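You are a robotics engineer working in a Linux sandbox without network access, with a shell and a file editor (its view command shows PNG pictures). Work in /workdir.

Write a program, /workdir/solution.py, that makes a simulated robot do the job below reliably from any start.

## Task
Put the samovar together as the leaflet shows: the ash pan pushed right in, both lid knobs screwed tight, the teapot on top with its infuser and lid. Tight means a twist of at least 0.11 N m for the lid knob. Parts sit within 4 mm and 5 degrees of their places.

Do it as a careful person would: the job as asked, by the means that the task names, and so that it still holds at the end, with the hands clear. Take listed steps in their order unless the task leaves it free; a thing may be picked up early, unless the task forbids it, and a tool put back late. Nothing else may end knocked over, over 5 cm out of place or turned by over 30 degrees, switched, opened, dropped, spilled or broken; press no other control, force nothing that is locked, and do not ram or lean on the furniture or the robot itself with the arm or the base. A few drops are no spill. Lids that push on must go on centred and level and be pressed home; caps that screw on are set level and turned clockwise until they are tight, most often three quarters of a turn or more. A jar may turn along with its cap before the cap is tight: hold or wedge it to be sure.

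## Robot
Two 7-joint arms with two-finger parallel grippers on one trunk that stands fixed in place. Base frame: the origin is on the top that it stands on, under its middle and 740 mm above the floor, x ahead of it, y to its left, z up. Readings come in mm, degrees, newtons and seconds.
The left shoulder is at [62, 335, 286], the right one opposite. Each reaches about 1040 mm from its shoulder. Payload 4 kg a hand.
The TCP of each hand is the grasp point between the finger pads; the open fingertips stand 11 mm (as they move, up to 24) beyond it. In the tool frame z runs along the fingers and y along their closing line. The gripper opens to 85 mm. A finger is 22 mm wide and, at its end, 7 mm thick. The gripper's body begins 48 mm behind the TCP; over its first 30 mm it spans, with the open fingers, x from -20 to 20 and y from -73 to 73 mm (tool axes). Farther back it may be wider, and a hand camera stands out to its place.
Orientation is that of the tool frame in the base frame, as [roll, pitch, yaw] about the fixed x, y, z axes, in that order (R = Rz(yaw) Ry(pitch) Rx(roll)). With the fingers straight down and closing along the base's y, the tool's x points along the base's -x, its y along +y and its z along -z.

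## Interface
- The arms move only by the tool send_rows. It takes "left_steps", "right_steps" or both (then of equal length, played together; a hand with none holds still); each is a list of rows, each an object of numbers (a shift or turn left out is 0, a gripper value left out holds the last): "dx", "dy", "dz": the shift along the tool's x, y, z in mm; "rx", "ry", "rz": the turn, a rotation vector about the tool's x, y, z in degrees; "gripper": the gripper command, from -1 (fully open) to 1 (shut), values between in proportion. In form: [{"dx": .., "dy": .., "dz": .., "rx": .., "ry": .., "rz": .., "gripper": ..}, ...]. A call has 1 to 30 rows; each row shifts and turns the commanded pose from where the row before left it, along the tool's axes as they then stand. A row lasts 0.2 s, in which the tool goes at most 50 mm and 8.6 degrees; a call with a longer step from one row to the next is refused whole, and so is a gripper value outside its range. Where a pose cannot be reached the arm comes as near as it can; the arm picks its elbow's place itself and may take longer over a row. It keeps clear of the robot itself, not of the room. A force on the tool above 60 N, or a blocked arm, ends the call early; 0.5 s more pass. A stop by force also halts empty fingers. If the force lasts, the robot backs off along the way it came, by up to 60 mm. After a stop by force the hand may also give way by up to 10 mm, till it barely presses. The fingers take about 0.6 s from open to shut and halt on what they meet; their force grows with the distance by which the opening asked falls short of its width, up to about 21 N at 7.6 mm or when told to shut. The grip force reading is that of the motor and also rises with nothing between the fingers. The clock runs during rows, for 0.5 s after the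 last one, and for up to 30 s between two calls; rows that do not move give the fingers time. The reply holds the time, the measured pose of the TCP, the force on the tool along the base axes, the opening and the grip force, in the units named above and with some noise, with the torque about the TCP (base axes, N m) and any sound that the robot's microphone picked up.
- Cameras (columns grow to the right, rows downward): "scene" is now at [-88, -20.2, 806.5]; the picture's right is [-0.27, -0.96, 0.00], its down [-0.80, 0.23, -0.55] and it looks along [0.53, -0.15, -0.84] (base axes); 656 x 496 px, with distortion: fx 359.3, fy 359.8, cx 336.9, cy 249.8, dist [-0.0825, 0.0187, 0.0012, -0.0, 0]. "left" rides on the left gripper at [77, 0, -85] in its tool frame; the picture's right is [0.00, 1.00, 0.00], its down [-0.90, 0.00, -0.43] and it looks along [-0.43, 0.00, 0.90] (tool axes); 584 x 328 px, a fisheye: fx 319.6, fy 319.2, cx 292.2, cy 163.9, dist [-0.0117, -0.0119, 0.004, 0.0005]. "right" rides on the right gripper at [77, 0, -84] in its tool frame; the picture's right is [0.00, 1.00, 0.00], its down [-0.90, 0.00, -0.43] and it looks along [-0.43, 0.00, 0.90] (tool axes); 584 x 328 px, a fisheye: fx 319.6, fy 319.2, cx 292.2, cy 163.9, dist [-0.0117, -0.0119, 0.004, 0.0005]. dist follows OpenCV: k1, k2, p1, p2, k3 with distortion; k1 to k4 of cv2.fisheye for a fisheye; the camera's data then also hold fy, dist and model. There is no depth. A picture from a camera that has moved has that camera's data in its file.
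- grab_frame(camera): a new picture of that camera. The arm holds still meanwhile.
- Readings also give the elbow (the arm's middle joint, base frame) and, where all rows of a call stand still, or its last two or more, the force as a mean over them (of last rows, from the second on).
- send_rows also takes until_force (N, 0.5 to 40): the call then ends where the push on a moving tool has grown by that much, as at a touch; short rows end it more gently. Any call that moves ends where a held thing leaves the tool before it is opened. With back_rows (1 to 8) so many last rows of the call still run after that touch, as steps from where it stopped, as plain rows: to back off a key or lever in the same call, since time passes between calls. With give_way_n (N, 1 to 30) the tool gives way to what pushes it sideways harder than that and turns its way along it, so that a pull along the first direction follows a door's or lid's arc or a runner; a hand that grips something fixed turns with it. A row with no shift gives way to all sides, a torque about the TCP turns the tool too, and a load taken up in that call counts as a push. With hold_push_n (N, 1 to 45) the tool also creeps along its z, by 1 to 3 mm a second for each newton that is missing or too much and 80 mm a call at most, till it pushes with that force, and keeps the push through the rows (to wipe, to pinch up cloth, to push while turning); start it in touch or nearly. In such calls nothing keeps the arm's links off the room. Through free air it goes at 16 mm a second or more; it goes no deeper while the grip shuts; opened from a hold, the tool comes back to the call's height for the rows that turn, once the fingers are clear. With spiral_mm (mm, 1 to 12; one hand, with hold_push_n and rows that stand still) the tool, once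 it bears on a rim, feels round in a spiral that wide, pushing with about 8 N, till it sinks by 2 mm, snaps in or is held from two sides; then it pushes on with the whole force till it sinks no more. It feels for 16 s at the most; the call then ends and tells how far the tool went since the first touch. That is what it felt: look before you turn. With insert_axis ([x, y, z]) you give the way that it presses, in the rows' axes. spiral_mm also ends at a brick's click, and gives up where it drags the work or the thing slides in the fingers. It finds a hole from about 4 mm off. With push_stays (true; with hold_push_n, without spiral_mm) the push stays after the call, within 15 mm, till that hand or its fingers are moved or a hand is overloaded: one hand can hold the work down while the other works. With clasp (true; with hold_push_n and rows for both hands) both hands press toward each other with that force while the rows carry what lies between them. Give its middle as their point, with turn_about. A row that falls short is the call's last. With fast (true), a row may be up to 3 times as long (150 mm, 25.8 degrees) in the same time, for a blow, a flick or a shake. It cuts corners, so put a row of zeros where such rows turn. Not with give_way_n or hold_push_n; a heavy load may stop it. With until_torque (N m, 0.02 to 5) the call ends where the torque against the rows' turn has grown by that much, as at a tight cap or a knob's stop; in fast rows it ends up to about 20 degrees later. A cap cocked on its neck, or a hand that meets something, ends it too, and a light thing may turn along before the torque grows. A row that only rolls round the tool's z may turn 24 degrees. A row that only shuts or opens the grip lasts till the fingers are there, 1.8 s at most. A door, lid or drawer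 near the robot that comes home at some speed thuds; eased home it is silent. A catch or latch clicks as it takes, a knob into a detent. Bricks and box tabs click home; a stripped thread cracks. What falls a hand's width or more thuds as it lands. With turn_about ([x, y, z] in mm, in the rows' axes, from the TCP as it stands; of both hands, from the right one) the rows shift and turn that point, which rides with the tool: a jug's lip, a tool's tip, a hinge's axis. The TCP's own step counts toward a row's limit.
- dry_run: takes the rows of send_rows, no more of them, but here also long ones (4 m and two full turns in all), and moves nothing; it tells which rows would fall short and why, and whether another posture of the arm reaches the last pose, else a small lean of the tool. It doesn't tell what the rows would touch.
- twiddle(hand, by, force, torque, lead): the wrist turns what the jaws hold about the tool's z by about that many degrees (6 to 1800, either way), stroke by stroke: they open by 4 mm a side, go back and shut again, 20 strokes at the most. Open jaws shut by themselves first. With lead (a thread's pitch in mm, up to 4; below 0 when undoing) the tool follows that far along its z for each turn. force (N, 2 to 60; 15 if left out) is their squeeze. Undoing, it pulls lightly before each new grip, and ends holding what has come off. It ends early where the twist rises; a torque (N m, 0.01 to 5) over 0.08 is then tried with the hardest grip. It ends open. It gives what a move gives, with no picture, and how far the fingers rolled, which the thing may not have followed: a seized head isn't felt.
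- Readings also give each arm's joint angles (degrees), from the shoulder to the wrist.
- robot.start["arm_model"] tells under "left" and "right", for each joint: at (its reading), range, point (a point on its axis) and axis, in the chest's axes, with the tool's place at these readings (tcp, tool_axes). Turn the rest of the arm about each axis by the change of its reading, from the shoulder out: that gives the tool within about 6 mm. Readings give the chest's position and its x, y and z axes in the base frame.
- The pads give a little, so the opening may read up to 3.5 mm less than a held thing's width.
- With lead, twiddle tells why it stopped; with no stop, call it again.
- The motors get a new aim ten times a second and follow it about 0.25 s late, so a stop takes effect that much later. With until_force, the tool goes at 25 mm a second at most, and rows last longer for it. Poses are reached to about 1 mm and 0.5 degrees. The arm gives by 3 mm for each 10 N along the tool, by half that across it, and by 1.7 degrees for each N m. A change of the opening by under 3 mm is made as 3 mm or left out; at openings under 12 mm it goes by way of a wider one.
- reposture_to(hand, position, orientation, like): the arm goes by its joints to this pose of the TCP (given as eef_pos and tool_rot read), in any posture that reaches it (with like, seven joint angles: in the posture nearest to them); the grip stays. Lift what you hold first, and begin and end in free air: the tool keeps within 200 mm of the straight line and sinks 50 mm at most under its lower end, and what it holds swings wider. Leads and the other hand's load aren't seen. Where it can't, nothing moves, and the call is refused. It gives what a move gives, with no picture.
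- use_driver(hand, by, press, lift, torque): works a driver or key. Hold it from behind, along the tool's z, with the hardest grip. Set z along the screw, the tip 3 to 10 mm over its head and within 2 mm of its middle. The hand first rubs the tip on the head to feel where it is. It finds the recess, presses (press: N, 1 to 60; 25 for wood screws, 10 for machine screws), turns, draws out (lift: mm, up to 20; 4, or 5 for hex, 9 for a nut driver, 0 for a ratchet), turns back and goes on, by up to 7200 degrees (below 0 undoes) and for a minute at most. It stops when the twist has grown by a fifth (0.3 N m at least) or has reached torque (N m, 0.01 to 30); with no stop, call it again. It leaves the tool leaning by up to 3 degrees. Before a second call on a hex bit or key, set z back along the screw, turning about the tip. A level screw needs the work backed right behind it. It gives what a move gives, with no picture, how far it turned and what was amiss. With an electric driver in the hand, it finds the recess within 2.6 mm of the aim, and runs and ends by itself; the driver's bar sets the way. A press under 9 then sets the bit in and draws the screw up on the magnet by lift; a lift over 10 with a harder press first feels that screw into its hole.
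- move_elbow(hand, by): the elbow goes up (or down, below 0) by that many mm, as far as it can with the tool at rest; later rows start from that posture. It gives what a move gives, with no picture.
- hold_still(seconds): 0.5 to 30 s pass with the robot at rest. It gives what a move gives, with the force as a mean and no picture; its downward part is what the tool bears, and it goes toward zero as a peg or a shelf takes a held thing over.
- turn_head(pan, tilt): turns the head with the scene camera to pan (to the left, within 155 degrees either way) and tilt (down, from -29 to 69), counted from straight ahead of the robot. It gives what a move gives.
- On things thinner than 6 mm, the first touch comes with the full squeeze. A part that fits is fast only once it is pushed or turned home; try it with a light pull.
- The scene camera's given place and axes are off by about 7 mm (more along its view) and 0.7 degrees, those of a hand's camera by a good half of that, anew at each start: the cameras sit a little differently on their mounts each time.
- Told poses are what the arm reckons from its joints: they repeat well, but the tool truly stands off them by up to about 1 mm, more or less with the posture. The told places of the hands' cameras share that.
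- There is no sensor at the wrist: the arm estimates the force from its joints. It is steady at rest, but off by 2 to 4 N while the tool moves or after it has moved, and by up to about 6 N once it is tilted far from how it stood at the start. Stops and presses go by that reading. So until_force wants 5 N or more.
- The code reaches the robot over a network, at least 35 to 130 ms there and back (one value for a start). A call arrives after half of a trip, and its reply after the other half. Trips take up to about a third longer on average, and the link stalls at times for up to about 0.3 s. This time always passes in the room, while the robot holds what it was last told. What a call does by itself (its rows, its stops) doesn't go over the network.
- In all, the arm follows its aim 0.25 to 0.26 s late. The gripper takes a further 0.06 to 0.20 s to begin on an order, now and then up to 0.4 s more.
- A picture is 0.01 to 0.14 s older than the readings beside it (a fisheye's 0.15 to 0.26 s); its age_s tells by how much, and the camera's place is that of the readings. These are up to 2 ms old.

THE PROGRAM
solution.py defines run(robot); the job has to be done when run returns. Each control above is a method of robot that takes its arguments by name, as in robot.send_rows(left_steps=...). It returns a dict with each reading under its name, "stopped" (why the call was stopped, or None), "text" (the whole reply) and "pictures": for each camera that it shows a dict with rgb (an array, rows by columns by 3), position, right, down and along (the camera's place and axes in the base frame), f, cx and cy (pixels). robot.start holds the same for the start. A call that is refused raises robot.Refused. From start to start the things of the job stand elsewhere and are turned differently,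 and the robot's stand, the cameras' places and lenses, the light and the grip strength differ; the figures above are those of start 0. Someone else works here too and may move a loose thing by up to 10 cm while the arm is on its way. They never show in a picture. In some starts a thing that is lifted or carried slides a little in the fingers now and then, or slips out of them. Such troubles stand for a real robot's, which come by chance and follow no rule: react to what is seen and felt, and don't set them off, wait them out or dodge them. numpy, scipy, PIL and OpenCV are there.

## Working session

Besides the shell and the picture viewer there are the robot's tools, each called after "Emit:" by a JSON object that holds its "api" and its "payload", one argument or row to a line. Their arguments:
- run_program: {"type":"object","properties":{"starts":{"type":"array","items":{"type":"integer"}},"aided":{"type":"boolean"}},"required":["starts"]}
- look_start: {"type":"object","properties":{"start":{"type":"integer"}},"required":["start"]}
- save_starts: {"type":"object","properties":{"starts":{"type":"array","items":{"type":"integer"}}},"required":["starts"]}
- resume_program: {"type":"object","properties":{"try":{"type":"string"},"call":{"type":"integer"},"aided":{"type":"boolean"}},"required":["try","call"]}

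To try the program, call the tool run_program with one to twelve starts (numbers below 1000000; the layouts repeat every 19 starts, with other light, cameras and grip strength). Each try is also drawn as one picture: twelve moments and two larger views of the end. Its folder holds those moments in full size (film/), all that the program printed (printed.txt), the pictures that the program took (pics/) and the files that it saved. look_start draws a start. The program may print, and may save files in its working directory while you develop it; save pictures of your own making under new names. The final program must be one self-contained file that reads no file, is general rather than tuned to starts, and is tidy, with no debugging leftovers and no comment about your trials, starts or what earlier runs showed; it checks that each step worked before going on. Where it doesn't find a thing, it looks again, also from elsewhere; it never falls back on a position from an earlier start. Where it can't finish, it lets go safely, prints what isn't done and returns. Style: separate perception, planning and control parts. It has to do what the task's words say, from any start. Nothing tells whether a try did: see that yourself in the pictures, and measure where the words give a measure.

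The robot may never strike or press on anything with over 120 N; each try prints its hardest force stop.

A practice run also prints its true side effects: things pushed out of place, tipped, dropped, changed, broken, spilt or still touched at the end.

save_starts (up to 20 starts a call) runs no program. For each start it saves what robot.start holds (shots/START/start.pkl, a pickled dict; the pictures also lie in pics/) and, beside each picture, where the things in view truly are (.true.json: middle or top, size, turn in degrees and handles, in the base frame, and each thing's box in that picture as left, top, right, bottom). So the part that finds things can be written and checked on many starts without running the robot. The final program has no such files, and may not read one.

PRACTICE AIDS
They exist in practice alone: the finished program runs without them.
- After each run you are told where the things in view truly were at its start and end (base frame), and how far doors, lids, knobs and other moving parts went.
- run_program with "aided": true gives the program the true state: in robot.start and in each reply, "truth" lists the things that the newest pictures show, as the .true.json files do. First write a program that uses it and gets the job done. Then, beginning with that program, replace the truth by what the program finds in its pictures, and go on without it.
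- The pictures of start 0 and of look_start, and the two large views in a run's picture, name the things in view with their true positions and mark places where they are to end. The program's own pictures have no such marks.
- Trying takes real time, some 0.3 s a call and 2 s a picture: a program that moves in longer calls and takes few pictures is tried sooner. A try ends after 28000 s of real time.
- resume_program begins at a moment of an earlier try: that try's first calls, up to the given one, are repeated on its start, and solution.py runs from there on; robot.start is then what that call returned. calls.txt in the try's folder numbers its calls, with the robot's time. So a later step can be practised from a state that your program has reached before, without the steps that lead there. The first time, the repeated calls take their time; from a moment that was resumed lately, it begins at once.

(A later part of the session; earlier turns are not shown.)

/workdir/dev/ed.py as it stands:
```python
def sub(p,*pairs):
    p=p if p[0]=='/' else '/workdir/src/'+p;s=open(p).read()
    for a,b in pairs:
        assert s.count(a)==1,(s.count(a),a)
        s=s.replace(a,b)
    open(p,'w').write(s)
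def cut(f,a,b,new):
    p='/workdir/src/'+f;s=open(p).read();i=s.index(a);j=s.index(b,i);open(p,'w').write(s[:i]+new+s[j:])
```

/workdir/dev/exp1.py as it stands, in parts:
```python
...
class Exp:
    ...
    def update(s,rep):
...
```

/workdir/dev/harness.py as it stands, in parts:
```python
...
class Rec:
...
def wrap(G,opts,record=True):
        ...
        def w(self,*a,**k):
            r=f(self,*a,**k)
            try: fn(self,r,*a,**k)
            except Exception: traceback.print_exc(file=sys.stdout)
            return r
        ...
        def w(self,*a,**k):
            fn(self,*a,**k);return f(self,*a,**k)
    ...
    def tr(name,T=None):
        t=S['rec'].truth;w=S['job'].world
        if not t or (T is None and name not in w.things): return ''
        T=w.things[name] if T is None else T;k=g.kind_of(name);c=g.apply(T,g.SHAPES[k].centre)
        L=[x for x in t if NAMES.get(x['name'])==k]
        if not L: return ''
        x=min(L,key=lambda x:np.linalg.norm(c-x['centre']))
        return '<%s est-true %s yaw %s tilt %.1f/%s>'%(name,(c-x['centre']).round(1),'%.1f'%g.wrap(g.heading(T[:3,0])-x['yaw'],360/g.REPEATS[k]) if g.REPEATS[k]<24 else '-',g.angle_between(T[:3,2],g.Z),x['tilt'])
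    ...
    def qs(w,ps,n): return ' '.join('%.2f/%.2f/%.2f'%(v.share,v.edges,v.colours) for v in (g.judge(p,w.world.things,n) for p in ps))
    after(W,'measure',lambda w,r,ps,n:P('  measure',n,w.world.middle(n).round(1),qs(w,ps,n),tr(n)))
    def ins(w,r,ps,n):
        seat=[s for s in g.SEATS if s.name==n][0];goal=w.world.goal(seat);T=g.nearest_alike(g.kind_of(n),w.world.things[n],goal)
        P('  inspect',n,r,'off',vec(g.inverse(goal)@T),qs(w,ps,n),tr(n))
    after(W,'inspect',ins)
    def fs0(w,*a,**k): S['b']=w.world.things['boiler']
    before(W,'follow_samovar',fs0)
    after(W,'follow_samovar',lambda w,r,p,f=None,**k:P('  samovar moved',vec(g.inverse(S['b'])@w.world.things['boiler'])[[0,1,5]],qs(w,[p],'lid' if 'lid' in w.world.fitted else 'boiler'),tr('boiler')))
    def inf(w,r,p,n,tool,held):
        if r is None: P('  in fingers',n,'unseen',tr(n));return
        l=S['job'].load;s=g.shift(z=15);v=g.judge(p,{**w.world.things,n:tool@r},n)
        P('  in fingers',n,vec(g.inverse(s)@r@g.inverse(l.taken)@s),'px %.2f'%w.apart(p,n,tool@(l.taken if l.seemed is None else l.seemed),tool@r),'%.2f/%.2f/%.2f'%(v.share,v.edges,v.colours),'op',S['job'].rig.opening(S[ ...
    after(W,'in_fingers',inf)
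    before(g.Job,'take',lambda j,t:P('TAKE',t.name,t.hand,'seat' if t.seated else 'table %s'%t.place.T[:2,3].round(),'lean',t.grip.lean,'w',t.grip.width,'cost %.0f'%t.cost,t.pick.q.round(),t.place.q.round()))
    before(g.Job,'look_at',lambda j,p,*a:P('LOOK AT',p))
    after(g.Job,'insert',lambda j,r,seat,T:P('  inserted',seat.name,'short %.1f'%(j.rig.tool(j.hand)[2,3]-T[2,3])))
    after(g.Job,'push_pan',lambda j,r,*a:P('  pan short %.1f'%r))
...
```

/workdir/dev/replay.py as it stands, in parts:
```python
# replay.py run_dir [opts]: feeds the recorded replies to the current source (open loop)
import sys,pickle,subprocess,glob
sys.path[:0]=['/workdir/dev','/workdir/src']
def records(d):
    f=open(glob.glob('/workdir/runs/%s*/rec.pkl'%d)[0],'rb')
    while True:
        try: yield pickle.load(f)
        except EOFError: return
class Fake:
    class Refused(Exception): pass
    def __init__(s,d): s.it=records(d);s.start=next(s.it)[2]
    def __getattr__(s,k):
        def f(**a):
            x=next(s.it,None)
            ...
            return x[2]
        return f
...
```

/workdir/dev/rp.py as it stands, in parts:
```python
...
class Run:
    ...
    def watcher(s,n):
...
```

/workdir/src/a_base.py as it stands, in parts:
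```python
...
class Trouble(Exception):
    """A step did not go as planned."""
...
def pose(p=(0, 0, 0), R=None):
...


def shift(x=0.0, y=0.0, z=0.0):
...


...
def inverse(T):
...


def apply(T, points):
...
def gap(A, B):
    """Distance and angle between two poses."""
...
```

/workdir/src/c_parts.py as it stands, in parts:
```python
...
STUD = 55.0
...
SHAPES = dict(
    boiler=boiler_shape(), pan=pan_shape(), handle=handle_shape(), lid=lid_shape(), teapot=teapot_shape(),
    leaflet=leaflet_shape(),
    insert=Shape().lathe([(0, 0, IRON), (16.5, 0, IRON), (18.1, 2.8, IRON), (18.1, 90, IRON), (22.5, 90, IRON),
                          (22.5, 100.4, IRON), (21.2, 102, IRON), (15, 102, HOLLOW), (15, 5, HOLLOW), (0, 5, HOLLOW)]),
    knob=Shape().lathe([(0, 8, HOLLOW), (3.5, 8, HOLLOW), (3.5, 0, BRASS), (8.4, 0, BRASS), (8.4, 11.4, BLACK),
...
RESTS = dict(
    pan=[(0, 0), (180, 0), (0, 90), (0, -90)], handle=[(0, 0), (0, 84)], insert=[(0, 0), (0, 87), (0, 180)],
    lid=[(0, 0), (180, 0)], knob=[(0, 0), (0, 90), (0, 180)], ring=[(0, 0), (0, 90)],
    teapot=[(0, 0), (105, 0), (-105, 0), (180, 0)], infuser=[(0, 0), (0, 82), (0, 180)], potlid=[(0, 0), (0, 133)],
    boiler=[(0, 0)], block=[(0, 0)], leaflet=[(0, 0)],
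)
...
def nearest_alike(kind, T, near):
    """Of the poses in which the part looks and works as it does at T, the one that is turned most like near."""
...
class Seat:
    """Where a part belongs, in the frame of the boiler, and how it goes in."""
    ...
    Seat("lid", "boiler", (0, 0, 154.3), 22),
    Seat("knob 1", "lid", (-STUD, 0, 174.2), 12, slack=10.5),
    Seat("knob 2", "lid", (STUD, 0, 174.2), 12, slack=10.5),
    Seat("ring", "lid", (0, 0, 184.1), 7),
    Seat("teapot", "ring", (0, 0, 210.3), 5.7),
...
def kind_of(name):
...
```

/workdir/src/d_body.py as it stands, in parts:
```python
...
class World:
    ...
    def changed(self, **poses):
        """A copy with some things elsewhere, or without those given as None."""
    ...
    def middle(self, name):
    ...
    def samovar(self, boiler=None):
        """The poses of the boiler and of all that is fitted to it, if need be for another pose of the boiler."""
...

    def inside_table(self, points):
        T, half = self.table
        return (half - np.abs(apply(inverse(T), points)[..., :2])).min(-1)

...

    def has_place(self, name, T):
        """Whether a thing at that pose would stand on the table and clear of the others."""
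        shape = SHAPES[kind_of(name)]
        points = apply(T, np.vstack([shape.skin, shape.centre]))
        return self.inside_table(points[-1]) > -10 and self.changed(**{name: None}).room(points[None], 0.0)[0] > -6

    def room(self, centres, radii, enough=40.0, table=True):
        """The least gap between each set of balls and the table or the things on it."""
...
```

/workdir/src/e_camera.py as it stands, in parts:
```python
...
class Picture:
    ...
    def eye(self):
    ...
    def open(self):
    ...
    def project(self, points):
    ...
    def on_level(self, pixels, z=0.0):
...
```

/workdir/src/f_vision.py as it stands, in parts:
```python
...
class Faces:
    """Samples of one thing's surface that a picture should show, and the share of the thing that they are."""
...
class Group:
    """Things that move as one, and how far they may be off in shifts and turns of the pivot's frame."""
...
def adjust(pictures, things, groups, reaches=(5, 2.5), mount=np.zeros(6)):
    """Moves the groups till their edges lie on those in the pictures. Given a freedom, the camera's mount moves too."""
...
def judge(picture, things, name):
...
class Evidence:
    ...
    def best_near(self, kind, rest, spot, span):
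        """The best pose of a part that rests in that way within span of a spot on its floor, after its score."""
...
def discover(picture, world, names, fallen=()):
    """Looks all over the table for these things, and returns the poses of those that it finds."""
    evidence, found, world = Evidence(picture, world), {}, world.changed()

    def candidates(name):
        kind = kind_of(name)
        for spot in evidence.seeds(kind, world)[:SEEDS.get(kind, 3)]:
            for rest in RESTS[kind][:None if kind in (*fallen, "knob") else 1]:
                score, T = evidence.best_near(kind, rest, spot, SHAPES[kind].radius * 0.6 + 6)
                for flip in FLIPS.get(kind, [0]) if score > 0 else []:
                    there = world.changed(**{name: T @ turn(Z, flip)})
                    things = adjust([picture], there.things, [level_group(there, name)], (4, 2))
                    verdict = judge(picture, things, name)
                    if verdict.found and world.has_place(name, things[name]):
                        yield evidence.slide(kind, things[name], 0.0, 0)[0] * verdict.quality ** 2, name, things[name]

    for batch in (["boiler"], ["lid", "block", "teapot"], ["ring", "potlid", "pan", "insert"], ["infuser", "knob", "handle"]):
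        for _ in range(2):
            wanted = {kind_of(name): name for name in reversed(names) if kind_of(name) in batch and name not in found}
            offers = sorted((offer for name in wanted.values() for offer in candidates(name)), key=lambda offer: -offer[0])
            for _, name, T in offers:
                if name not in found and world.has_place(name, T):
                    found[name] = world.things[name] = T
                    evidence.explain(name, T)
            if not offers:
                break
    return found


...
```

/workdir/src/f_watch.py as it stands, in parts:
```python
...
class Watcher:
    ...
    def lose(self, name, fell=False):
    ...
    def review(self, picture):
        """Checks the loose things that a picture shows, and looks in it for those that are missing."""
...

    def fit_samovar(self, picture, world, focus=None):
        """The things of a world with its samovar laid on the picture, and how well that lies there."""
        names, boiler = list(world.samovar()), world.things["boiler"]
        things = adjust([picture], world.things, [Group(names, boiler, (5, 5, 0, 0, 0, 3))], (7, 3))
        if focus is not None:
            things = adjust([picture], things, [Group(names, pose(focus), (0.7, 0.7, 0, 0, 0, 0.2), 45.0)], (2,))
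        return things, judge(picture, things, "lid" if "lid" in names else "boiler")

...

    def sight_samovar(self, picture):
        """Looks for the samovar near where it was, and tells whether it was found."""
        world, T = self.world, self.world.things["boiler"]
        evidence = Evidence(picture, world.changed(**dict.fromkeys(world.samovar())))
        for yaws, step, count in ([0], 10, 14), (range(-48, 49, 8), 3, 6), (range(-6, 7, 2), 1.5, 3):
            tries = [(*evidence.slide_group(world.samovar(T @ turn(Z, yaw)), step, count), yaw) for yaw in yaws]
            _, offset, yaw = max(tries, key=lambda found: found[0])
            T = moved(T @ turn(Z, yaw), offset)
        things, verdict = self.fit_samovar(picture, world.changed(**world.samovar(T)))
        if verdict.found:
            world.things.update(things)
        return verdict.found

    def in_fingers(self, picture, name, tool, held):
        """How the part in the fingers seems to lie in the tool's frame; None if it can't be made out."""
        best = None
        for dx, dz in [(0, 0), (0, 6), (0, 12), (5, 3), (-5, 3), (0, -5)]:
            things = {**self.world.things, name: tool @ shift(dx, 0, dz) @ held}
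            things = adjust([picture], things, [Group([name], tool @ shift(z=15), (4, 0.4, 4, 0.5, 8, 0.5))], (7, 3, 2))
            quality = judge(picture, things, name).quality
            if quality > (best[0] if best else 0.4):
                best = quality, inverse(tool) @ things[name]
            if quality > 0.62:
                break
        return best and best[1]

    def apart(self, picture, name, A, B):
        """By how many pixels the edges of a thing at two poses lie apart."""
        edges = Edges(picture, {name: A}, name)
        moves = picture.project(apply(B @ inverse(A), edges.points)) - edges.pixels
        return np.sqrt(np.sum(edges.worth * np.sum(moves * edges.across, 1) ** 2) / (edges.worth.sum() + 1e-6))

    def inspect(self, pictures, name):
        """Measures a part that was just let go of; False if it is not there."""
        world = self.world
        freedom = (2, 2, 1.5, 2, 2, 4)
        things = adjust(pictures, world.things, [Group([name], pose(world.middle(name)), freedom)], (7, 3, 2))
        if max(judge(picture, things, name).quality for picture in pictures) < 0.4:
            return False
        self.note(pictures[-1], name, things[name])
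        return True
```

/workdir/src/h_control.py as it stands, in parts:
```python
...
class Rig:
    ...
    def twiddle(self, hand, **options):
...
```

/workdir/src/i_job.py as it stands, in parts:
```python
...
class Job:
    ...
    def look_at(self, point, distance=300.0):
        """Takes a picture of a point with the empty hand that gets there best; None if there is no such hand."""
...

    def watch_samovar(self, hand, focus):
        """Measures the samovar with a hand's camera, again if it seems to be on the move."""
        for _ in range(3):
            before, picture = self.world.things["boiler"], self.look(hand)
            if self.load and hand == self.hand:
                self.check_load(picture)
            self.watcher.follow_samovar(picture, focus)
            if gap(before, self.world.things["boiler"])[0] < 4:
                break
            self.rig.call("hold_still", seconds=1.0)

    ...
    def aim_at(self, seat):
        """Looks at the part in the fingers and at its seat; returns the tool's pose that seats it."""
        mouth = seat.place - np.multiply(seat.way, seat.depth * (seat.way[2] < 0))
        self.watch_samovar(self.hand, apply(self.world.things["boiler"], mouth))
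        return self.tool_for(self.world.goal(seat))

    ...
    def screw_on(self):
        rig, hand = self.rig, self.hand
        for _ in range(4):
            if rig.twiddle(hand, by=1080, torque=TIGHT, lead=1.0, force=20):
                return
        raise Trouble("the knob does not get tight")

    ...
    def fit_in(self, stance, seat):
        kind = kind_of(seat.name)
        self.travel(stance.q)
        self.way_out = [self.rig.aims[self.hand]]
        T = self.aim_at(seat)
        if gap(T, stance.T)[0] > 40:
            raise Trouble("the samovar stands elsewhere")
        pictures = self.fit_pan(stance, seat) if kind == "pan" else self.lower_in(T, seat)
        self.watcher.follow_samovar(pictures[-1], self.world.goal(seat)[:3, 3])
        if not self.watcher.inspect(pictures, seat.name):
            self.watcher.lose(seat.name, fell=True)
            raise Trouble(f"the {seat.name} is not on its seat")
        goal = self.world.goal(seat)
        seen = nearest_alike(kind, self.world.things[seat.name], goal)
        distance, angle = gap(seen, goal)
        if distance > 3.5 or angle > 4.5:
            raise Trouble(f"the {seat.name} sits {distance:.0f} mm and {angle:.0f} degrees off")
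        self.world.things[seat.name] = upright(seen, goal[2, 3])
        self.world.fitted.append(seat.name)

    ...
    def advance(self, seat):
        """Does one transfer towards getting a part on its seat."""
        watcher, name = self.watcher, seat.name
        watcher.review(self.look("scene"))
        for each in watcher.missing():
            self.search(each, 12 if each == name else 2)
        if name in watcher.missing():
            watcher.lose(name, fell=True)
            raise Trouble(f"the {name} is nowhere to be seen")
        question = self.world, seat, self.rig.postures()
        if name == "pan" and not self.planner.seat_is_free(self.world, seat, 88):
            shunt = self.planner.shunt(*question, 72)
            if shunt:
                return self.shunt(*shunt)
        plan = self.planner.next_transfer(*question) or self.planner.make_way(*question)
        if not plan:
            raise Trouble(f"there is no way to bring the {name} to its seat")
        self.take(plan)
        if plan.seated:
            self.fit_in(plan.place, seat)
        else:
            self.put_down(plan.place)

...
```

```bash
cd /workdir; grep -h -A3 -B6 "twiddle" runs/019*/printed.txt | cut -c1-400 | tail -22; cat > /tmp/t2.py <<'E'
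from rp import *
R=Run('019')
for i,(k,a,r) in enumerate(R.L):
    if k=='twiddle': print(i,a,r['text'][:1500],[k for k in r])
E
dev/py /tmp/t2.py
```

```text
[297 t658 c26]     send left at [425.1  24.9 232. ] err [-0.1 -0.3 -0.1] F [0.1 0.  2. ] op 22.1   
[298 t658 c26]   in fingers knob 1 [-0.15 -0.13  0.61  0.08  1.02 -0.  ] px 0.57 0.88/0.71/0.78 op 22.1 <knob 1 est-true [ 0.2 -0.1  0.5] yaw - tilt 0.2/0>
[298 t658 c27]   samovar moved [ 0.2  -0.59  0.02] 0.73/0.86/0.91 <boiler est-true [-2.2  2.9  0. ] yaw -0.1 tilt 0.0/0>
[299 t660 c27]     send left at [425.3  25.8 228.6] err [-0.2  0.  -0.5] F [ 0.  -0.6  2.5] op 22.1   
[300 t662 c27]     send left at [425.3  25.6 218. ] err [-0.2 -0.2  8.9] F [ 0.4 -0.2  4.5] op 22.1  stopped in row 11 (left hand): the force on the tool changed by as muc 
[300 t662 c27]   inserted knob 1 short 3.9
[301 t726 c27]     twiddle [425.3  25.3 214.5] [  8.  38. -55.  87.  32.  71. 132.] {'stopped': None, 'time_s': 726.2, 'fingers rolled': 1030.0, 'strokes': 6}
[302 t740 c27]     twiddle [424.4  23.2 214.1] [  9.  37. -52.  87.  30.  70. 123.] {'stopped': 'the twist at the wrist rose to the torque asked for', 'time_s': 739.9, 'fingers rolled': 32.0, 'strokes': 2}
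[307 t744 c27]   samovar moved [-0.57  2.42  0.59] 0.78/0.90/0.93 <boiler est-true [-3.1  1.   0. ] yaw 0.5 tilt 0.0/0>
[307 t744 c27]   inspect knob 1 True off [-0.65  0.44  0.49  0.28  0.15  0.  ] 1.00/0.81/0.75 1.00/0.84/0.72 <knob 1 est-true [-0.   0.3 -0.9] yaw - tilt 0.3/0>
[307 t744 c27] STATE knob 2
301 {'hand': 'left', 'by': 1080, 'torque': 0.16, 'lead': 1.0, 'force': 20} time_s: 726.2
left_eef_pos: [425.3, 25.3, 214.5]
left_tool_rot: [-179.8, 0.0, 160.6]
left_contact_force: [-0.1, 0.9, 2.9]
left_mean force: [-0.15, 0.73, 2.81]
left_wrist_torque: [-0.27, -0.02, -0.02]
left_opening: 32.4
left_grasp_force: 0.1
left_joint angles: [7.7, 38.0, -54.7, 87.3, 31.9, 71.3, 132.4]
left_elbow: [314.0, 304.0, 621.0]
right_eef_pos: [446.8, -469.7, 439.3]
right_tool_rot: [179.9, -0.2, 69.8]
right_contact_force: [0.0, -1.1, 0.1]
right_mean force: [-0.06, -1.0, 0.09]
right_wrist_torque: [0.01, -0.04, -0.09]
right_opening: 59.2
right_grasp_force: 0.0
right_joint angles: [-19.2, 13.9, 1.4, 66.2, -0.5, 99.9, 90.3]
right_elbow: [154.1, -368.1, 694.0]
chest position: [-0.0, -0.1, 285.8]
chest axes: [[1.0, 0.0, 0.0], [0.0, 1.0, 0.0], [0.0, 0.0, 1.0]]
head pan, tilt: [-1.6, 61.2]
fingers rolled: 1030.0
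strokes: 6 ['stopped', 'text', 'time_s', 'left_eef_pos', 'left_tool_rot', 'left_contact_force', 'left_mean force', 'left_wrist_torque', 'left_opening', 'left_grasp_force', 'left_joint angles', 'left_elbow', 'right_eef_pos', 'right_tool_rot', 'right_contact_force', 'right_mean force', 'right_wrist_torque', 'right_opening', 'right_grasp_force', 'right_joint angles', 'right_elbow', 'chest position', 'chest axes', 'head pan, tilt', 'fingers rolled', 'strokes', 'truth', 'pictures']
302 {'hand': 'left', 'by': 1080, 'torque': 0.16, 'lead': 1.0, 'force': 20} time_s: 739.9
left_eef_pos: [424.4, 23.2, 214.1]
left_tool_rot: [-179.7, 0.1, 171.8]
left_contact_force: [-0.7, 0.2, 1.8]
left_mean force: [-0.05, 0.48, 1.75]
left_wrist_torque: [-0.15, -0.12, 0.01]
left_opening: 32.4
left_grasp_force: 0.0
left_joint angles: [9.3, 36.7, -51.6, 87.4, 29.8, 70.1, 122.8]
left_elbow: [306.0, 298.1, 626.0]
right_eef_pos: [446.8, -469.7, 439.3]
right_tool_rot: [179.9, -0.2, 69.8]
right_contact_force: [0.0, -1.1, 0.1]
right_mean force: [-0.01, -0.98, 0.12]
right_wrist_torque: [0.01, -0.02, -0.09]
right_opening: 59.2
right_grasp_force: 0.0
right_joint angles: [-19.2, 13.9, 1.4, 66.2, -0.5, 99.9, 90.3]
right_elbow: [154.1, -368.1, 694.0]
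chest position: [-0.0, -0.1, 285.8]
chest axes: [[1.0, 0.0, 0.0], [0.0, 1.0, 0.0], [0.0, 0.0, 1.0]]
head pan, tilt: [-1.6, 61.2]
fingers rolled: 32.0
strokes: 2
stopped: the twist at the wrist rose to the torque asked for ['stopped', 'text', 'time_s', 'left_eef_pos', 'left_tool_rot', 'left_contact_force', 'left_mean force', 'left_wrist_torque', 'left_opening', 'left_grasp_force', 'left_joint angles', 'left_elbow', 'right_eef_pos', 'right_tool_rot', 'right_contact_force', 'right_mean force', 'right_wrist_torque', 'right_opening', 'right_grasp_force', 'right_joint angles', 'right_elbow', 'chest position', 'chest axes', 'head pan, tilt', 'fingers rolled', 'strokes', 'truth', 'pictures']
```

```bash
cd /workdir
cat > /tmp/e.py <<'E'
from ed import *
sub('c_parts.py',
('(-STUD, 0, 174.2), 12, slack=10.5','(-STUD, 0, 174.2), 12, slack=6.5'),
('(STUD, 0, 174.2), 12, slack=10.5','(STUD, 0, 174.2), 12, slack=6.5'),
('Seat("ring", "lid",','Seat("ring", "insert",'))
sub('d_body.py',
('''    def inside_table(self, points):''','''    def offset(self, seat):
        """How a part lies in the frame of its goal."""
        goal = self.goal(seat)
        return inverse(goal) @ nearest_alike(kind_of(seat.name), self.things[seat.name], goal)

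    def is_fast(self, seat):
        """Whether a part sticks in its slot or on its thread, so that it can't be lifted."""
        offset = self.offset(seat)
        aside, out = np.linalg.norm(np.cross(offset[:3, 3], seat.way)), -offset[:3, 3] @ seat.way
        return kind_of(seat.name) in ("pan", "knob") and aside < 6 and out < seat.depth - 5 and gap(offset, np.eye(4))[1] < 15

    def inside_table(self, points):'''),
('''    def has_place(self, name, T):
        """Whether a thing at that pose would stand on the table and clear of the others."""
        shape = SHAPES[kind_of(name)]
        points = apply(T, np.vstack([shape.skin, shape.centre]))
        return self.inside_table(points[-1]) > -10 and self.changed(**{name: None}).room(points[None], 0.0)[0] > -6
''','''    def floors_about(self, point, span):
        return np.unique(self.floor(point + span * np.mgrid[-1:2, -1:2, 0:1].reshape(3, -1).T))

    def has_place(self, name, T):
        """Whether a thing at that pose would rest on the table or the block, clear of the others."""
        shape, others = SHAPES[kind_of(name)], self.changed(**{name: None})
        points = apply(T, np.vstack([shape.skin, shape.centre]))
        borne = np.abs(others.floors_about(points[-1], 5) - points[:, 2].min()).min() < 5
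        return borne and self.inside_table(points[-1]) > -10 and others.room(points[None], 0.0)[0] > -6
'''))
sub('f_vision.py',
('''            for rest in RESTS[kind][:None if kind in (*fallen, "knob") else 1]:
                score, T = evidence.best_near(kind, rest, spot, SHAPES[kind].radius * 0.6 + 6)
''','''            rests = RESTS[kind][:None if kind in (*fallen, "knob") else 1]
            for rest, floor in itertools.product(rests, world.floors_about(spot, 20)):
                score, T = evidence.best_near(kind, rest, picture.on_level(picture.project(spot), floor), SHAPES[kind].radius * 0.6 + 6)
'''))
cut('f_watch.py','    def fit_samovar(','    def sight_samovar','''    def fit_samovar(self, picture, world, focus=None, carrier="boiler"):
        """The things of a world with its samovar laid on the picture, and how well that lies there."""
        names, boiler = list(world.samovar()), world.things["boiler"]
        things = adjust([picture], world.things, [Group(names, boiler, (5, 5, 0, 0, 0, 3))], (7, 3))
        if focus is not None:
            group = Group(names if carrier == "boiler" else [carrier], pose(focus), (0.7, 0.7, 0, 0, 0, 0.4), 45.0)
            things = adjust([picture], things, [group], (2,) if carrier == "boiler" else (4, 2))
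        return things, judge(picture, things, "lid" if "lid" in names else "boiler")

    def follow_samovar(self, picture, focus, carrier="boiler"):
        """Measures the boiler and all that is fitted to it as one, and then one of these parts about a point."""
        world = self.world
        if Faces(picture, world.things, "lid" if "lid" in world.fitted else "boiler").share > 0.1:
            things, verdict = self.fit_samovar(picture, world, focus, carrier)
            if verdict.quality < 0.35:
                self.lose("boiler")
                raise Trouble("the samovar is not where it was")
            world.things.update(things)

''')
cut('f_watch.py','        best = None\n        for dx, dz in','    def apart','''        best = 0.35, None
        for dx, dz in [(0, 0), (0, 6), (0, 12), (5, 3), (-5, 3), (0, -5)]:
            things = {**self.world.things, name: tool @ shift(dx, 0, dz) @ held}
            things = adjust([picture], things, [Group([name], tool @ shift(z=15), (4, 0.4, 4, 0.5, 8, 0.5))], (7, 3, 2))
            merit = judge(picture, things, name).quality - (0.15 if dz else 0.0)
            if merit > best[0]:
                best = merit, inverse(tool) @ things[name]
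            if merit > 0.62:
                break
        return best[1]

''')
sub('f_watch.py',('''        freedom = (2, 2, 1.5, 2, 2, 4)
        things = adjust(pictures, world.things, [Group([name], pose(world.middle(name)), freedom)], (7, 3, 2))
''','''        things = adjust(pictures, world.things, [Group([name], pose(world.middle(name)), (2, 2, 0.4, 2, 2, 4))], (7, 3, 2))
'''))
sub('i_job.py',
('''    def watch_samovar(self, hand, focus):''','''    def watch_samovar(self, hand, focus, carrier="boiler"):'''),
('''self.watcher.follow_samovar(picture, focus)''','''self.watcher.follow_samovar(picture, focus, carrier)'''),
('''apply(self.world.things["boiler"], mouth))''','''apply(self.world.things["boiler"], mouth), seat.on)'''),
('''self.world.goal(seat)[:3, 3])
        if not self.watcher.inspect''','''self.world.goal(seat)[:3, 3], seat.on)
        if not self.watcher.inspect'''),
('''        for _ in range(4):
            if rig.twiddle(hand, by=1080,''','''        for _ in range(2):
            if rig.twiddle(hand, by=1500,'''),
('''        if not plan:
            raise Trouble(f"there is no way''','''        if not plan:
            picture = self.look_at(self.world.middle(name), 120.0)
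            if picture:
                watcher.review(picture)
            raise Trouble(f"there is no way'''))
E
dev/py /tmp/e.py; sed -i 's/lambda w,r,p,f=None,\*\*k:P(.  samovar moved./lambda w,r,p,f=None,c="boiler":P("  samovar moved"/; s/else .boiler.),tr(.boiler.)))\n    def inf/X/' dev/harness.py; python3 - <<'E'
p='/workdir/dev/harness.py';s=open(p).read()
s=s.replace("""qs(w,[p],'lid' if 'lid' in w.world.fitted else 'boiler'),tr('boiler')))
    def inf""","""qs(w,[p],'lid' if 'lid' in w.world.fitted else 'boiler'),tr(c)))
    def inf""")
open(p,'w').write(s)
E
grep -n "samovar moved" dev/harness.py; python3 dev/build.py dev; df -h /workdir | tail -1; du -sh runs/*
```

```text
70:    after(W,'follow_samovar',lambda w,r,p,f=None,c="boiler":P("  samovar moved",vec(g.inverse(S['b'])@w.world.things['boiler'])[[0,1,5]],qs(w,[p],'lid' if 'lid' in w.world.fitted else 'boiler'),tr(c)))
2422 lines
/dev/vda        252G  1.9G   80G   3% /
444K	runs/002_start1
992K	runs/003_start5
1.1M	runs/004_start5
1.2M	runs/005_start17
1.5M	runs/006_start17
1.5M	runs/007_start9
1.4M	runs/008_start4
6.2M	runs/009_start4
6.2M	runs/010_start4
1.6M	runs/011_start4
15M	runs/012_start4
1.6M	runs/013_start2
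1.5M	runs/013_start4
17M	runs/014_start2
4.3M	runs/015_start2
62M	runs/016_start2
17M	runs/017_start13
48M	runs/018_start11
78M	runs/018_start8
63M	runs/019_start11
```

Emit:
{"api": "run_program", "payload": {
  "starts": [4,8,11,2],
  "aided": true
}}

```text
start 4: the program ran to its end; ended at 1007 s after 453 calls; force stops 0; side effects: none; picture: runs/020_start4/film.png
truly, at the start (base frame, mm): samovar boiler middle [325.0, 202.0, 90.0], turned 46.0 degrees; ash pan middle [580.0, 89.0, 14.0], turned -125.0 degrees; tap handle middle [220.0, -15.0, 24.0], turned -149.0 degrees; charcoal insert middle [514.0, -49.0, 51.0], turned -23.0 degrees; boiler lid middle [138.0, -122.0, 16.0], turned 56.0 degrees; teapot ring middle [714.0, 192.0, 16.0], turned 125.0 degrees; enamel teapot middle [638.0, 438.0, 36.0], turned 88.0 degrees; tea infuser middle [504.0, 315.0, 26.0], turned 94.0 degrees; teapot lid middle [812.0, 306.0, 16.0], turned 21.0 degrees; lid knob middle [352.0, 1.0, 27.0], turned -95.0 degrees; lid knob middle [443.0, -16.0, 11.0], turned 41.0 degrees; small parts block middle [349.0, -13.0, 15.0], turned 45.0 degrees; samovar leaflet middle [398.0, 598.0, 133.0], turned 51.0 degrees
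truly, at the end (base frame, mm): samovar boiler middle [321.0, 206.0, 90.0], turned 47.0 degrees; ash pan middle [395.0, 195.0, 29.0], turned 46.0 degrees; tap handle middle [268.0, 149.0, 90.0], turned -133.0 degrees; charcoal insert middle [351.0, 237.0, 141.0], turned -5.0 degrees; boiler lid middle [352.0, 237.0, 170.0], turned 44.0 degrees; teapot ring middle [714.0, 192.0, 16.0], turned 125.0 degrees; enamel teapot middle [638.0, 438.0, 36.0], turned 88.0 degrees; tea infuser middle [504.0, 315.0, 26.0], turned 94.0 degrees; teapot lid middle [812.0, 306.0, 16.0], turned 21.0 degrees; lid knob middle [352.0, 1.0, 27.0], turned -95.0 degrees; lid knob middle [312.0, 199.0, 192.0], turned -40.0 degrees; small parts block middle [349.0, -13.0, 15.0], turned 45.0 degrees; samovar leaflet middle [398.0, 598.0, 133.0], turned 51.0 degrees
92 t845 c94] LOOK AT [360. 535.  12.]
[392 t845 c94] LOOK AT [ 80. 465.  12.]
[395 t853 c95]   review left changed [] missing ['knob 1']
[395 t853 c95] LOOK AT [500. 500.  12.]
[397 t858 c95]   review left changed [] missing ['knob 1']
[397 t858 c95] LOOK AT [-25. -60.  12.]
[401 t869 c96]   review left changed [] missing ['knob 1']
[401 t869 c96] LOOK AT [ 150. -270.   12.]
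[406 t884 c97]   review right changed [] missing ['knob 1']
[406 t884 c97] LOOK AT [-130.  115.   12.]
[412 t904 c98]   review left changed [] missing ['knob 1']
[412 t904 c98] LOOK AT [430. 710.  12.]
[412 t904 c98] LOOK AT [465. 395.  12.]
[414 t913 c100]     repo left at [100.1  65.8 321.1] err [0.5 0.1 0.1] F [-2.4  1.4  0.2] op 35.6   (array([ 51.,   1.,  -8., 108., -19.,  83., 127.]), array([ 59.,   0.,   1., 108., -20.,  83., 127.]))
[416 t917 c100]   review left changed [] missing ['knob 1']
knob 1: the knob 1 is nowhere to be seen
[416 t917 c100] STATE knob 1
[417 t917 c101]   review scene changed [] missing ['knob 1']
[417 t917 c101] LOOK AT [220. 150.  12.]
[419 t921 c102]   review left changed [] missing ['knob 1']
[419 t921 c102] LOOK AT [465. 360.  12.]
[421 t926 c102]   review left changed [] missing ['knob 1']
[421 t926 c102] LOOK AT [150. -60.  12.]
[424 t931 c103]   review left changed [] missing ['knob 1']
[424 t931 c103] LOOK AT [570. 150.  12.]
[426 t935 c104]   review left changed [] missing ['knob 1']
[426 t935 c104] LOOK AT [290. 500.  12.]
[426 t935 c104] LOOK AT [ 45. 430.  12.]
[429 t943 c104]   review left changed [] missing ['knob 1']
[429 t943 c104] LOOK AT [-60. 115.  12.]
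[432 t949 c105]   review left changed [] missing ['knob 1']
[432 t949 c105] LOOK AT [395. 640.  12.]
[432 t949 c105] LOOK AT [150. 605.  12.]
[436 t959 c106]   review left changed [] missing ['knob 1']
[436 t959 c106] LOOK AT [-25. -95.  12.]
[442 t978 c107]   review right changed [] missing ['knob 1']
[442 t978 c107] LOOK AT [500. -60.  12.]
[445 t983 c108]   review right changed ['knob 1 260'] missing []
[445 t983 c114] LOOK AT [350.58   1.71  25.63]
knob 1: there is no way to bring the knob 1 to its seat
[447 t992 c115] STATE knob 1
[448 t992 c121] LOOK AT [351.36   1.57  25.63]
knob 1: there is no way to bring the knob 1 to its seat
[450 t1000 c121] STATE knob 1
[451 t1000 c127] LOOK AT [351.97   1.41  25.63]
knob 1: there is no way to bring the knob 1 to its seat
the knob 1 could not be fitted
Not done: knob 1, knob 2, ring, teapot, infuser, potlid
[453 t1007 c127] END real 1812 s

start 8: the program ran to its end; ended at 740 s after 491 calls; force stops 0; side effects: none; picture: runs/020_start8/film.png
truly, at the start (base frame, mm): samovar boiler middle [324.0, 82.0, 90.0], turned 41.0 degrees; ash pan middle [505.0, 77.0, 14.0], turned -45.0 degrees; tap handle middle [333.0, -284.0, 24.0], turned 103.0 degrees; charcoal insert middle [343.0, -86.0, 51.0], turned 74.0 degrees; boiler lid middle [126.0, -138.0, 16.0], turned -105.0 degrees; teapot ring middle [470.0, 252.0, 16.0], turned -10.0 degrees; enamel teapot middle [626.0, 421.0, 36.0], turned 3.0 degrees; tea infuser middle [561.0, 171.0, 26.0], turned -3.0 degrees; teapot lid middle [800.0, 300.0, 16.0], turned 62.0 degrees; lid knob middle [361.0, -237.0, 11.0], turned 159.0 degrees; lid knob middle [485.0, -167.0, 11.0], turned -70.0 degrees; small parts block middle [362.0, -171.0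, 15.0], turned 44.0 degrees; samovar leaflet middle [341.0, 510.0, 133.0], turned 48.0 degrees
truly, at the end (base frame, mm): samovar boiler middle [321.0, 86.0, 90.0], turned 41.0 degrees; tap handle middle [263.0, 35.0, 90.0], turned -139.0 degrees; charcoal insert middle [353.0, 115.0, 141.0], turned 86.0 degrees; boiler lid middle [353.0, 113.0, 170.0], turned -131.0 degrees; teapot ring middle [470.0, 252.0, 16.0], turned -10.0 degrees; enamel teapot middle [626.0, 421.0, 36.0], turned 3.0 degrees; tea infuser middle [561.0, 171.0, 26.0], turned -3.0 degrees; teapot lid middle [800.0, 300.0, 16.0], turned 62.0 degrees; lid knob middle [265.0, 71.0, 17.0], turned 131.0 degrees; lid knob middle [485.0, -167.0, 11.0], turned -70.0 degrees; small parts block middle [362.0, -171.0, 15.0], turned 44.0 degrees; samovar leaflet middle [341.0, 510.0, 133.0], turned 48.0 degrees
opped in row 3 (left hand): the force on the tool changed by as much 
[462 t687 c56]     send left at [310.8  76.8 228.9] err [ 0.3  0.2 -0.2] F [ 0.5 -1.1  2.3] op 21.8   
[463 t688 c56]     send left at [310.6  77.  225.3] err [ 0.1  0.4 16.2] F [ 0.8 -1.1  3.9] op 21.8  stopped in row 6 (left hand): the force on the tool changed by as much 
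[464 t690 c56]     send left at [310.7  76.9 225.3] err [ 0.2  0.3 16.2] F [ 0.8 -0.8  3.7] op 21.8  stopped in row 4 (left hand): the force on the tool changed by as much 
[466 t691 c56]     send left at [313.   77.4 229.1] err [ 0.6 -0.3 -0. ] F [ 0.1 -1.8  2.2] op 21.8   
[467 t693 c56]     send left at [312.2  77.5 225.3] err [-0.2 -0.2 16.2] F [ 0.5 -1.4  3.8] op 21.8  stopped in row 6 (left hand): the force on the tool changed by as much 
[468 t694 c56]     send left at [312.3  77.5 225.3] err [-0.1 -0.2 16.2] F [ 0.6 -1.5  3.4] op 21.8  stopped in row 3 (left hand): the force on the tool changed by as much 
[470 t696 c56]     send left at [307.2  77.7 228.6] err [-0.  -0.  -0.5] F [ 1.8 -1.4  2.9] op 21.8   
[471 t699 c56]     send left at [307.5  78.2 214.5] err [0.3 0.5 5.4] F [ 0.8 -0.8  3.5] op 21.8  stopped in row 14 (left hand): the force on the tool changed by as muc 
[471 t699 c56]   inserted knob 1 short 0.4
[472 t723 c56]     twiddle [306.7  78.3 211.7] [ 30.  14. -18. 110.   5.  57. -27.] {'stopped': 'the grip shut on nothing', 'time_s': 722.9, 'heard': 'thud', 'fingers rolled': 310.0, 'strokes': 2}
[477 t726 c56]   samovar moved [0.61 1.08 0.2 ] 0.89/0.70/0.70 <lid est-true [-1.   0.9  0. ] yaw -9.3 tilt 0.0/0>
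[477 t726 c56]   inspect knob 1 False off [-2.5   1.68 -2.4   0.31  0.04 -0.  ] 0.99/0.02/0.14 1.00/0.02/0.12 <knob 1 est-true [ 41.7   7.3 171.2] yaw - tilt 0.3/180>
knob 1: the knob 1 is not on its seat
[477 t726 c56] STATE knob 1
[478 t726 c57]   review scene changed ['knob 1 177'] missing []
[478 t726 c58] LOOK AT [266.25  69.49  16.4 ]
knob 1: there is no way to bring the knob 1 to its seat
[482 t734 c58] STATE knob 1
[483 t734 c59] LOOK AT [266.04  69.49  16.4 ]
knob 1: there is no way to bring the knob 1 to its seat
[485 t736 c59] STATE knob 1
[486 t736 c60] LOOK AT [266.1  69.5  16.4]
knob 1: there is no way to bring the knob 1 to its seat
[488 t738 c60] STATE knob 1
[489 t738 c61] LOOK AT [266.11  69.46  16.4 ]
knob 1: there is no way to bring the knob 1 to its seat
the knob 1 could not be fitted
Not done: knob 1, knob 2, ring, teapot, infuser, potlid
[491 t740 c61] END real 1580 s

start 11: the program ran to its end; ended at 855 s after 457 calls; force stops 0; side effects: none; picture: runs/020_start11/film.png
truly, at the start (base frame, mm): samovar boiler middle [421.0, 38.0, 90.0], turned 139.0 degrees; ash pan middle [504.0, 187.0, 14.0], turned 28.0 degrees; tap handle middle [335.0, -107.0, 24.0], turned 172.0 degrees; charcoal insert middle [172.0, 135.0, 51.0], turned 79.0 degrees; boiler lid middle [106.0, -140.0, 16.0], turned 112.0 degrees; teapot ring middle [258.0, 170.0, 16.0], turned -177.0 degrees; enamel teapot middle [598.0, 431.0, 36.0], turned 139.0 degrees; tea infuser middle [647.0, 277.0, 26.0], turned 170.0 degrees; teapot lid middle [816.0, 236.0, 16.0], turned -3.0 degrees; lid knob middle [347.0, -255.0, 27.0], turned -54.0 degrees; lid knob middle [475.0, -145.0, 11.0], turned -115.0 degrees; samovar leaflet middle [274.0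, 537.0, 133.0], turned 26.0 degrees; small parts block middle [356.0, -215.0, 15.0], turned 57.0 degrees
truly, at the end (base frame, mm): samovar boiler middle [417.0, 32.0, 90.0], turned 139.0 degrees; tap handle middle [475.0, -19.0, 90.0], turned 139.0 degrees; boiler lid middle [385.0, 60.0, 170.0], turned 137.0 degrees; teapot ring middle [384.0, 60.0, 200.0], turned 172.0 degrees; enamel teapot middle [384.0, 61.0, 246.0], turned 138.0 degrees; tea infuser middle [647.0, 277.0, 26.0], turned 170.0 degrees; teapot lid middle [816.0, 236.0, 16.0], turned -3.0 degrees; lid knob middle [345.0, 97.0, 192.0], turned -98.0 degrees; lid knob middle [425.0, 22.0, 192.0], turned -25.0 degrees; samovar leaflet middle [274.0, 537.0, 133.0], turned 26.0 degrees
apot [-0.26  0.02 -0.61 -0.31  0.61 -0.07] px 0.77 0.94/0.75/0.98 op 52.0 <teapot est-true [ 0.9 -0.8 -0.4] yaw 0.2 tilt 0.1/0>
[440 t833 c72]   samovar moved [0.46 0.15 0.17] 0.48/0.57/0.74 <ring est-true [-1.2  1.2 -0. ] yaw - tilt 0.0/0>
[441 t834 c72]     send left at [384.   60.9 301.8] err [ 0.2 -0.3  0.6] F [1.4 0.2 1.2] op 52.0   
[442 t836 c72]     send left at [383.9  61.  292.3] err [ 0.1 -0.2  4.8] F [0.2 0.3 0.5] op 52.0  stopped in row 10 (left hand): the force on the tool changed by as muc 
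[442 t836 c72]   inserted teapot short -0.2
teapot: the samovar is not where it was
[449 t844 c74]   sight samovar scene False 0.00/0.00/0.00 <boiler est-true [-0.5  1.4 -0. ] yaw -0.7 tilt 0.0/0>
[449 t844 c74] LOOK AT [385.1   61.33 179.93]
teapot: the samovar is nowhere to be seen
[450 t844 c75]   sight samovar scene False 0.00/0.00/0.00 <boiler est-true [-0.5  1.4 -0. ] yaw -0.7 tilt 0.0/0>
[450 t844 c75] LOOK AT [385.1   61.33 179.93]
teapot: the samovar is nowhere to be seen
[451 t844 c76]   sight samovar scene False 0.00/0.00/0.00 <boiler est-true [-0.5  1.4 -0. ] yaw -0.7 tilt 0.0/0>
[451 t844 c76] LOOK AT [385.1   61.33 179.93]
teapot: the samovar is nowhere to be seen
[452 t844 c77]   sight samovar scene False 0.00/0.00/0.00 <boiler est-true [-0.5  1.4 -0. ] yaw -0.7 tilt 0.0/0>
[452 t844 c77] LOOK AT [385.1   61.33 179.93]
teapot: the samovar is nowhere to be seen
[453 t844 c78]   sight samovar scene False 0.00/0.00/0.00 <boiler est-true [-0.5  1.4 -0. ] yaw -0.7 tilt 0.0/0>
[453 t844 c78] LOOK AT [385.1   61.33 179.93]
teapot: the samovar is nowhere to be seen
[454 t844 c80]   sight samovar scene False 0.00/0.00/0.00 <boiler est-true [-0.5  1.4 -0. ] yaw -0.7 tilt 0.0/0>
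[454 t844 c80] LOOK AT [385.1   61.33 179.93]
teapot: the samovar is nowhere to be seen
[455 t844 c81]   sight samovar scene False 0.00/0.00/0.00 <boiler est-true [-0.5  1.4 -0. ] yaw -0.7 tilt 0.0/0>
[455 t844 c81] LOOK AT [385.1   61.33 179.93]
teapot: the samovar is nowhere to be seen
[456 t844 c82]   sight samovar scene False 0.00/0.00/0.00 <boiler est-true [-0.5  1.4 -0. ] yaw -0.7 tilt 0.0/0>
[456 t844 c82] LOOK AT [385.1   61.33 179.93]
teapot: the samovar is nowhere to be seen
[457 t844 c83]   sight samovar scene False 0.00/0.00/0.00 <boiler est-true [-0.5  1.4 -0. ] yaw -0.7 tilt 0.0/0>
[457 t844 c83] LOOK AT [385.1   61.33 179.93]
teapot: the samovar is nowhere to be seen
the teapot could not be fitted
Not done: teapot, infuser, potlid
[457 t844 c83] END real 1818 s

start 2: the program ran to its end; ended at 817 s after 408 calls; force stops 0; side effects: st teapot is still touched; picture: runs/020_start2/film.png
truly, at the start (base frame, mm): samovar boiler middle [259.0, 102.0, 90.0], turned 33.0 degrees; ash pan middle [594.0, 43.0, 14.0], turned 97.0 degrees; tap handle middle [274.0, -309.0, 24.0], turned 130.0 degrees; charcoal insert middle [465.0, -7.0, 51.0], turned -38.0 degrees; boiler lid middle [108.0, -103.0, 16.0], turned 140.0 degrees; teapot ring middle [508.0, 295.0, 16.0], turned -137.0 degrees; enamel teapot middle [628.0, 424.0, 36.0], turned -148.0 degrees; tea infuser middle [664.0, 152.0, 26.0], turned -110.0 degrees; teapot lid middle [860.0, 164.0, 16.0], turned 142.0 degrees; lid knob middle [379.0, -256.0, 11.0], turned 162.0 degrees; lid knob middle [430.0, -156.0, 11.0], turned -173.0 degrees; small parts block middle [321.0, -212.0, 15.0], turned 39.0 degrees; samovar leaflet middle [379.0, 507.0, 133.0], turned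 50.0 degrees
truly, at the end (base frame, mm): samovar boiler middle [250.0, 107.0, 90.0], turned 21.0 degrees; ash pan middle [312.0, 65.0, 29.0], turned 21.0 degrees; tap handle middle [179.0, 80.0, 90.0], turned -166.0 degrees; charcoal insert middle [290.0, 122.0, 141.0], turned -42.0 degrees; boiler lid middle [290.0, 121.0, 170.0], turned -158.0 degrees; teapot ring middle [290.0, 120.0, 200.0], turned -175.0 degrees; enamel teapot middle [375.0, 594.0, 393.0], turned -65.0 degrees; tea infuser middle [664.0, 152.0, 26.0], turned -110.0 degrees; teapot lid middle [860.0, 164.0, 16.0], turned 142.0 degrees; lid knob middle [342.0, 141.0, 192.0], turned -60.0 degrees; lid knob middle [239.0, 100.0, 192.0], turned 26.0 degrees; samovar leaflet middle [379.0, 507.0, 133.0], turned 50.0 degrees
0/0>
[363 t724 c61] LOOK AT [293.07 119.55 179.63]
[366 t730 c62]   sight samovar right False 0.00/0.00/0.00 <boiler est-true [ 2.7  1.3 -0.2] yaw -5.5 tilt 0.0/0>
teapot: the samovar is nowhere to be seen
[369 t736 c63]   sight samovar scene False 0.00/0.00/0.00 <boiler est-true [ 2.7  1.3 -0.2] yaw -5.5 tilt 0.0/0>
[369 t736 c63] LOOK AT [293.07 119.55 179.63]
[372 t743 c64]   sight samovar right False 0.00/0.00/0.00 <boiler est-true [ 2.7  1.3 -0.2] yaw -5.5 tilt 0.0/0>
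teapot: the samovar is nowhere to be seen
[375 t749 c64]   sight samovar scene False 0.00/0.00/0.00 <boiler est-true [ 2.7  1.3 -0.2] yaw -5.5 tilt 0.0/0>
[375 t749 c64] LOOK AT [293.07 119.55 179.63]
[378 t755 c65]   sight samovar right False 0.00/0.00/0.00 <boiler est-true [ 2.7  1.3 -0.2] yaw -5.5 tilt 0.0/0>
teapot: the samovar is nowhere to be seen
[381 t761 c66]   sight samovar scene False 0.00/0.00/0.00 <boiler est-true [ 2.7  1.3 -0.2] yaw -5.5 tilt 0.0/0>
[381 t761 c66] LOOK AT [293.07 119.55 179.63]
[384 t767 c67]   sight samovar right False 0.00/0.00/0.00 <boiler est-true [ 2.7  1.3 -0.2] yaw -5.5 tilt 0.0/0>
teapot: the samovar is nowhere to be seen
[387 t774 c68]   sight samovar scene False 0.00/0.00/0.00 <boiler est-true [ 2.7  1.3 -0.2] yaw -5.5 tilt 0.0/0>
[387 t774 c68] LOOK AT [293.07 119.55 179.63]
[390 t780 c69]   sight samovar right False 0.00/0.00/0.00 <boiler est-true [ 2.7  1.3 -0.2] yaw -5.5 tilt 0.0/0>
teapot: the samovar is nowhere to be seen
[393 t786 c70]   sight samovar scene False 0.00/0.00/0.00 <boiler est-true [ 2.7  1.3 -0.2] yaw -5.5 tilt 0.0/0>
[393 t786 c70] LOOK AT [293.07 119.55 179.63]
[396 t792 c71]   sight samovar right False 0.00/0.00/0.00 <boiler est-true [ 2.7  1.3 -0.2] yaw -5.5 tilt 0.0/0>
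teapot: the samovar is nowhere to be seen
[399 t798 c72]   sight samovar scene False 0.00/0.00/0.00 <boiler est-true [ 2.7  1.3 -0.2] yaw -5.5 tilt 0.0/0>
[399 t798 c72] LOOK AT [293.07 119.55 179.63]
[402 t805 c73]   sight samovar right False 0.00/0.00/0.00 <boiler est-true [ 2.7  1.3 -0.2] yaw -5.5 tilt 0.0/0>
teapot: the samovar is nowhere to be seen
[405 t811 c74]   sight samovar scene False 0.00/0.00/0.00 <boiler est-true [ 2.7  1.3 -0.2] yaw -5.5 tilt 0.0/0>
[405 t811 c74] LOOK AT [293.07 119.55 179.63]
[408 t817 c75]   sight samovar right False 0.00/0.00/0.00 <boiler est-true [ 2.7  1.3 -0.2] yaw -5.5 tilt 0.0/0>
teapot: the samovar is nowhere to be seen
the teapot could not be fitted
Not done: teapot, infuser, potlid
[408 t817 c75] END real 1742 s
```

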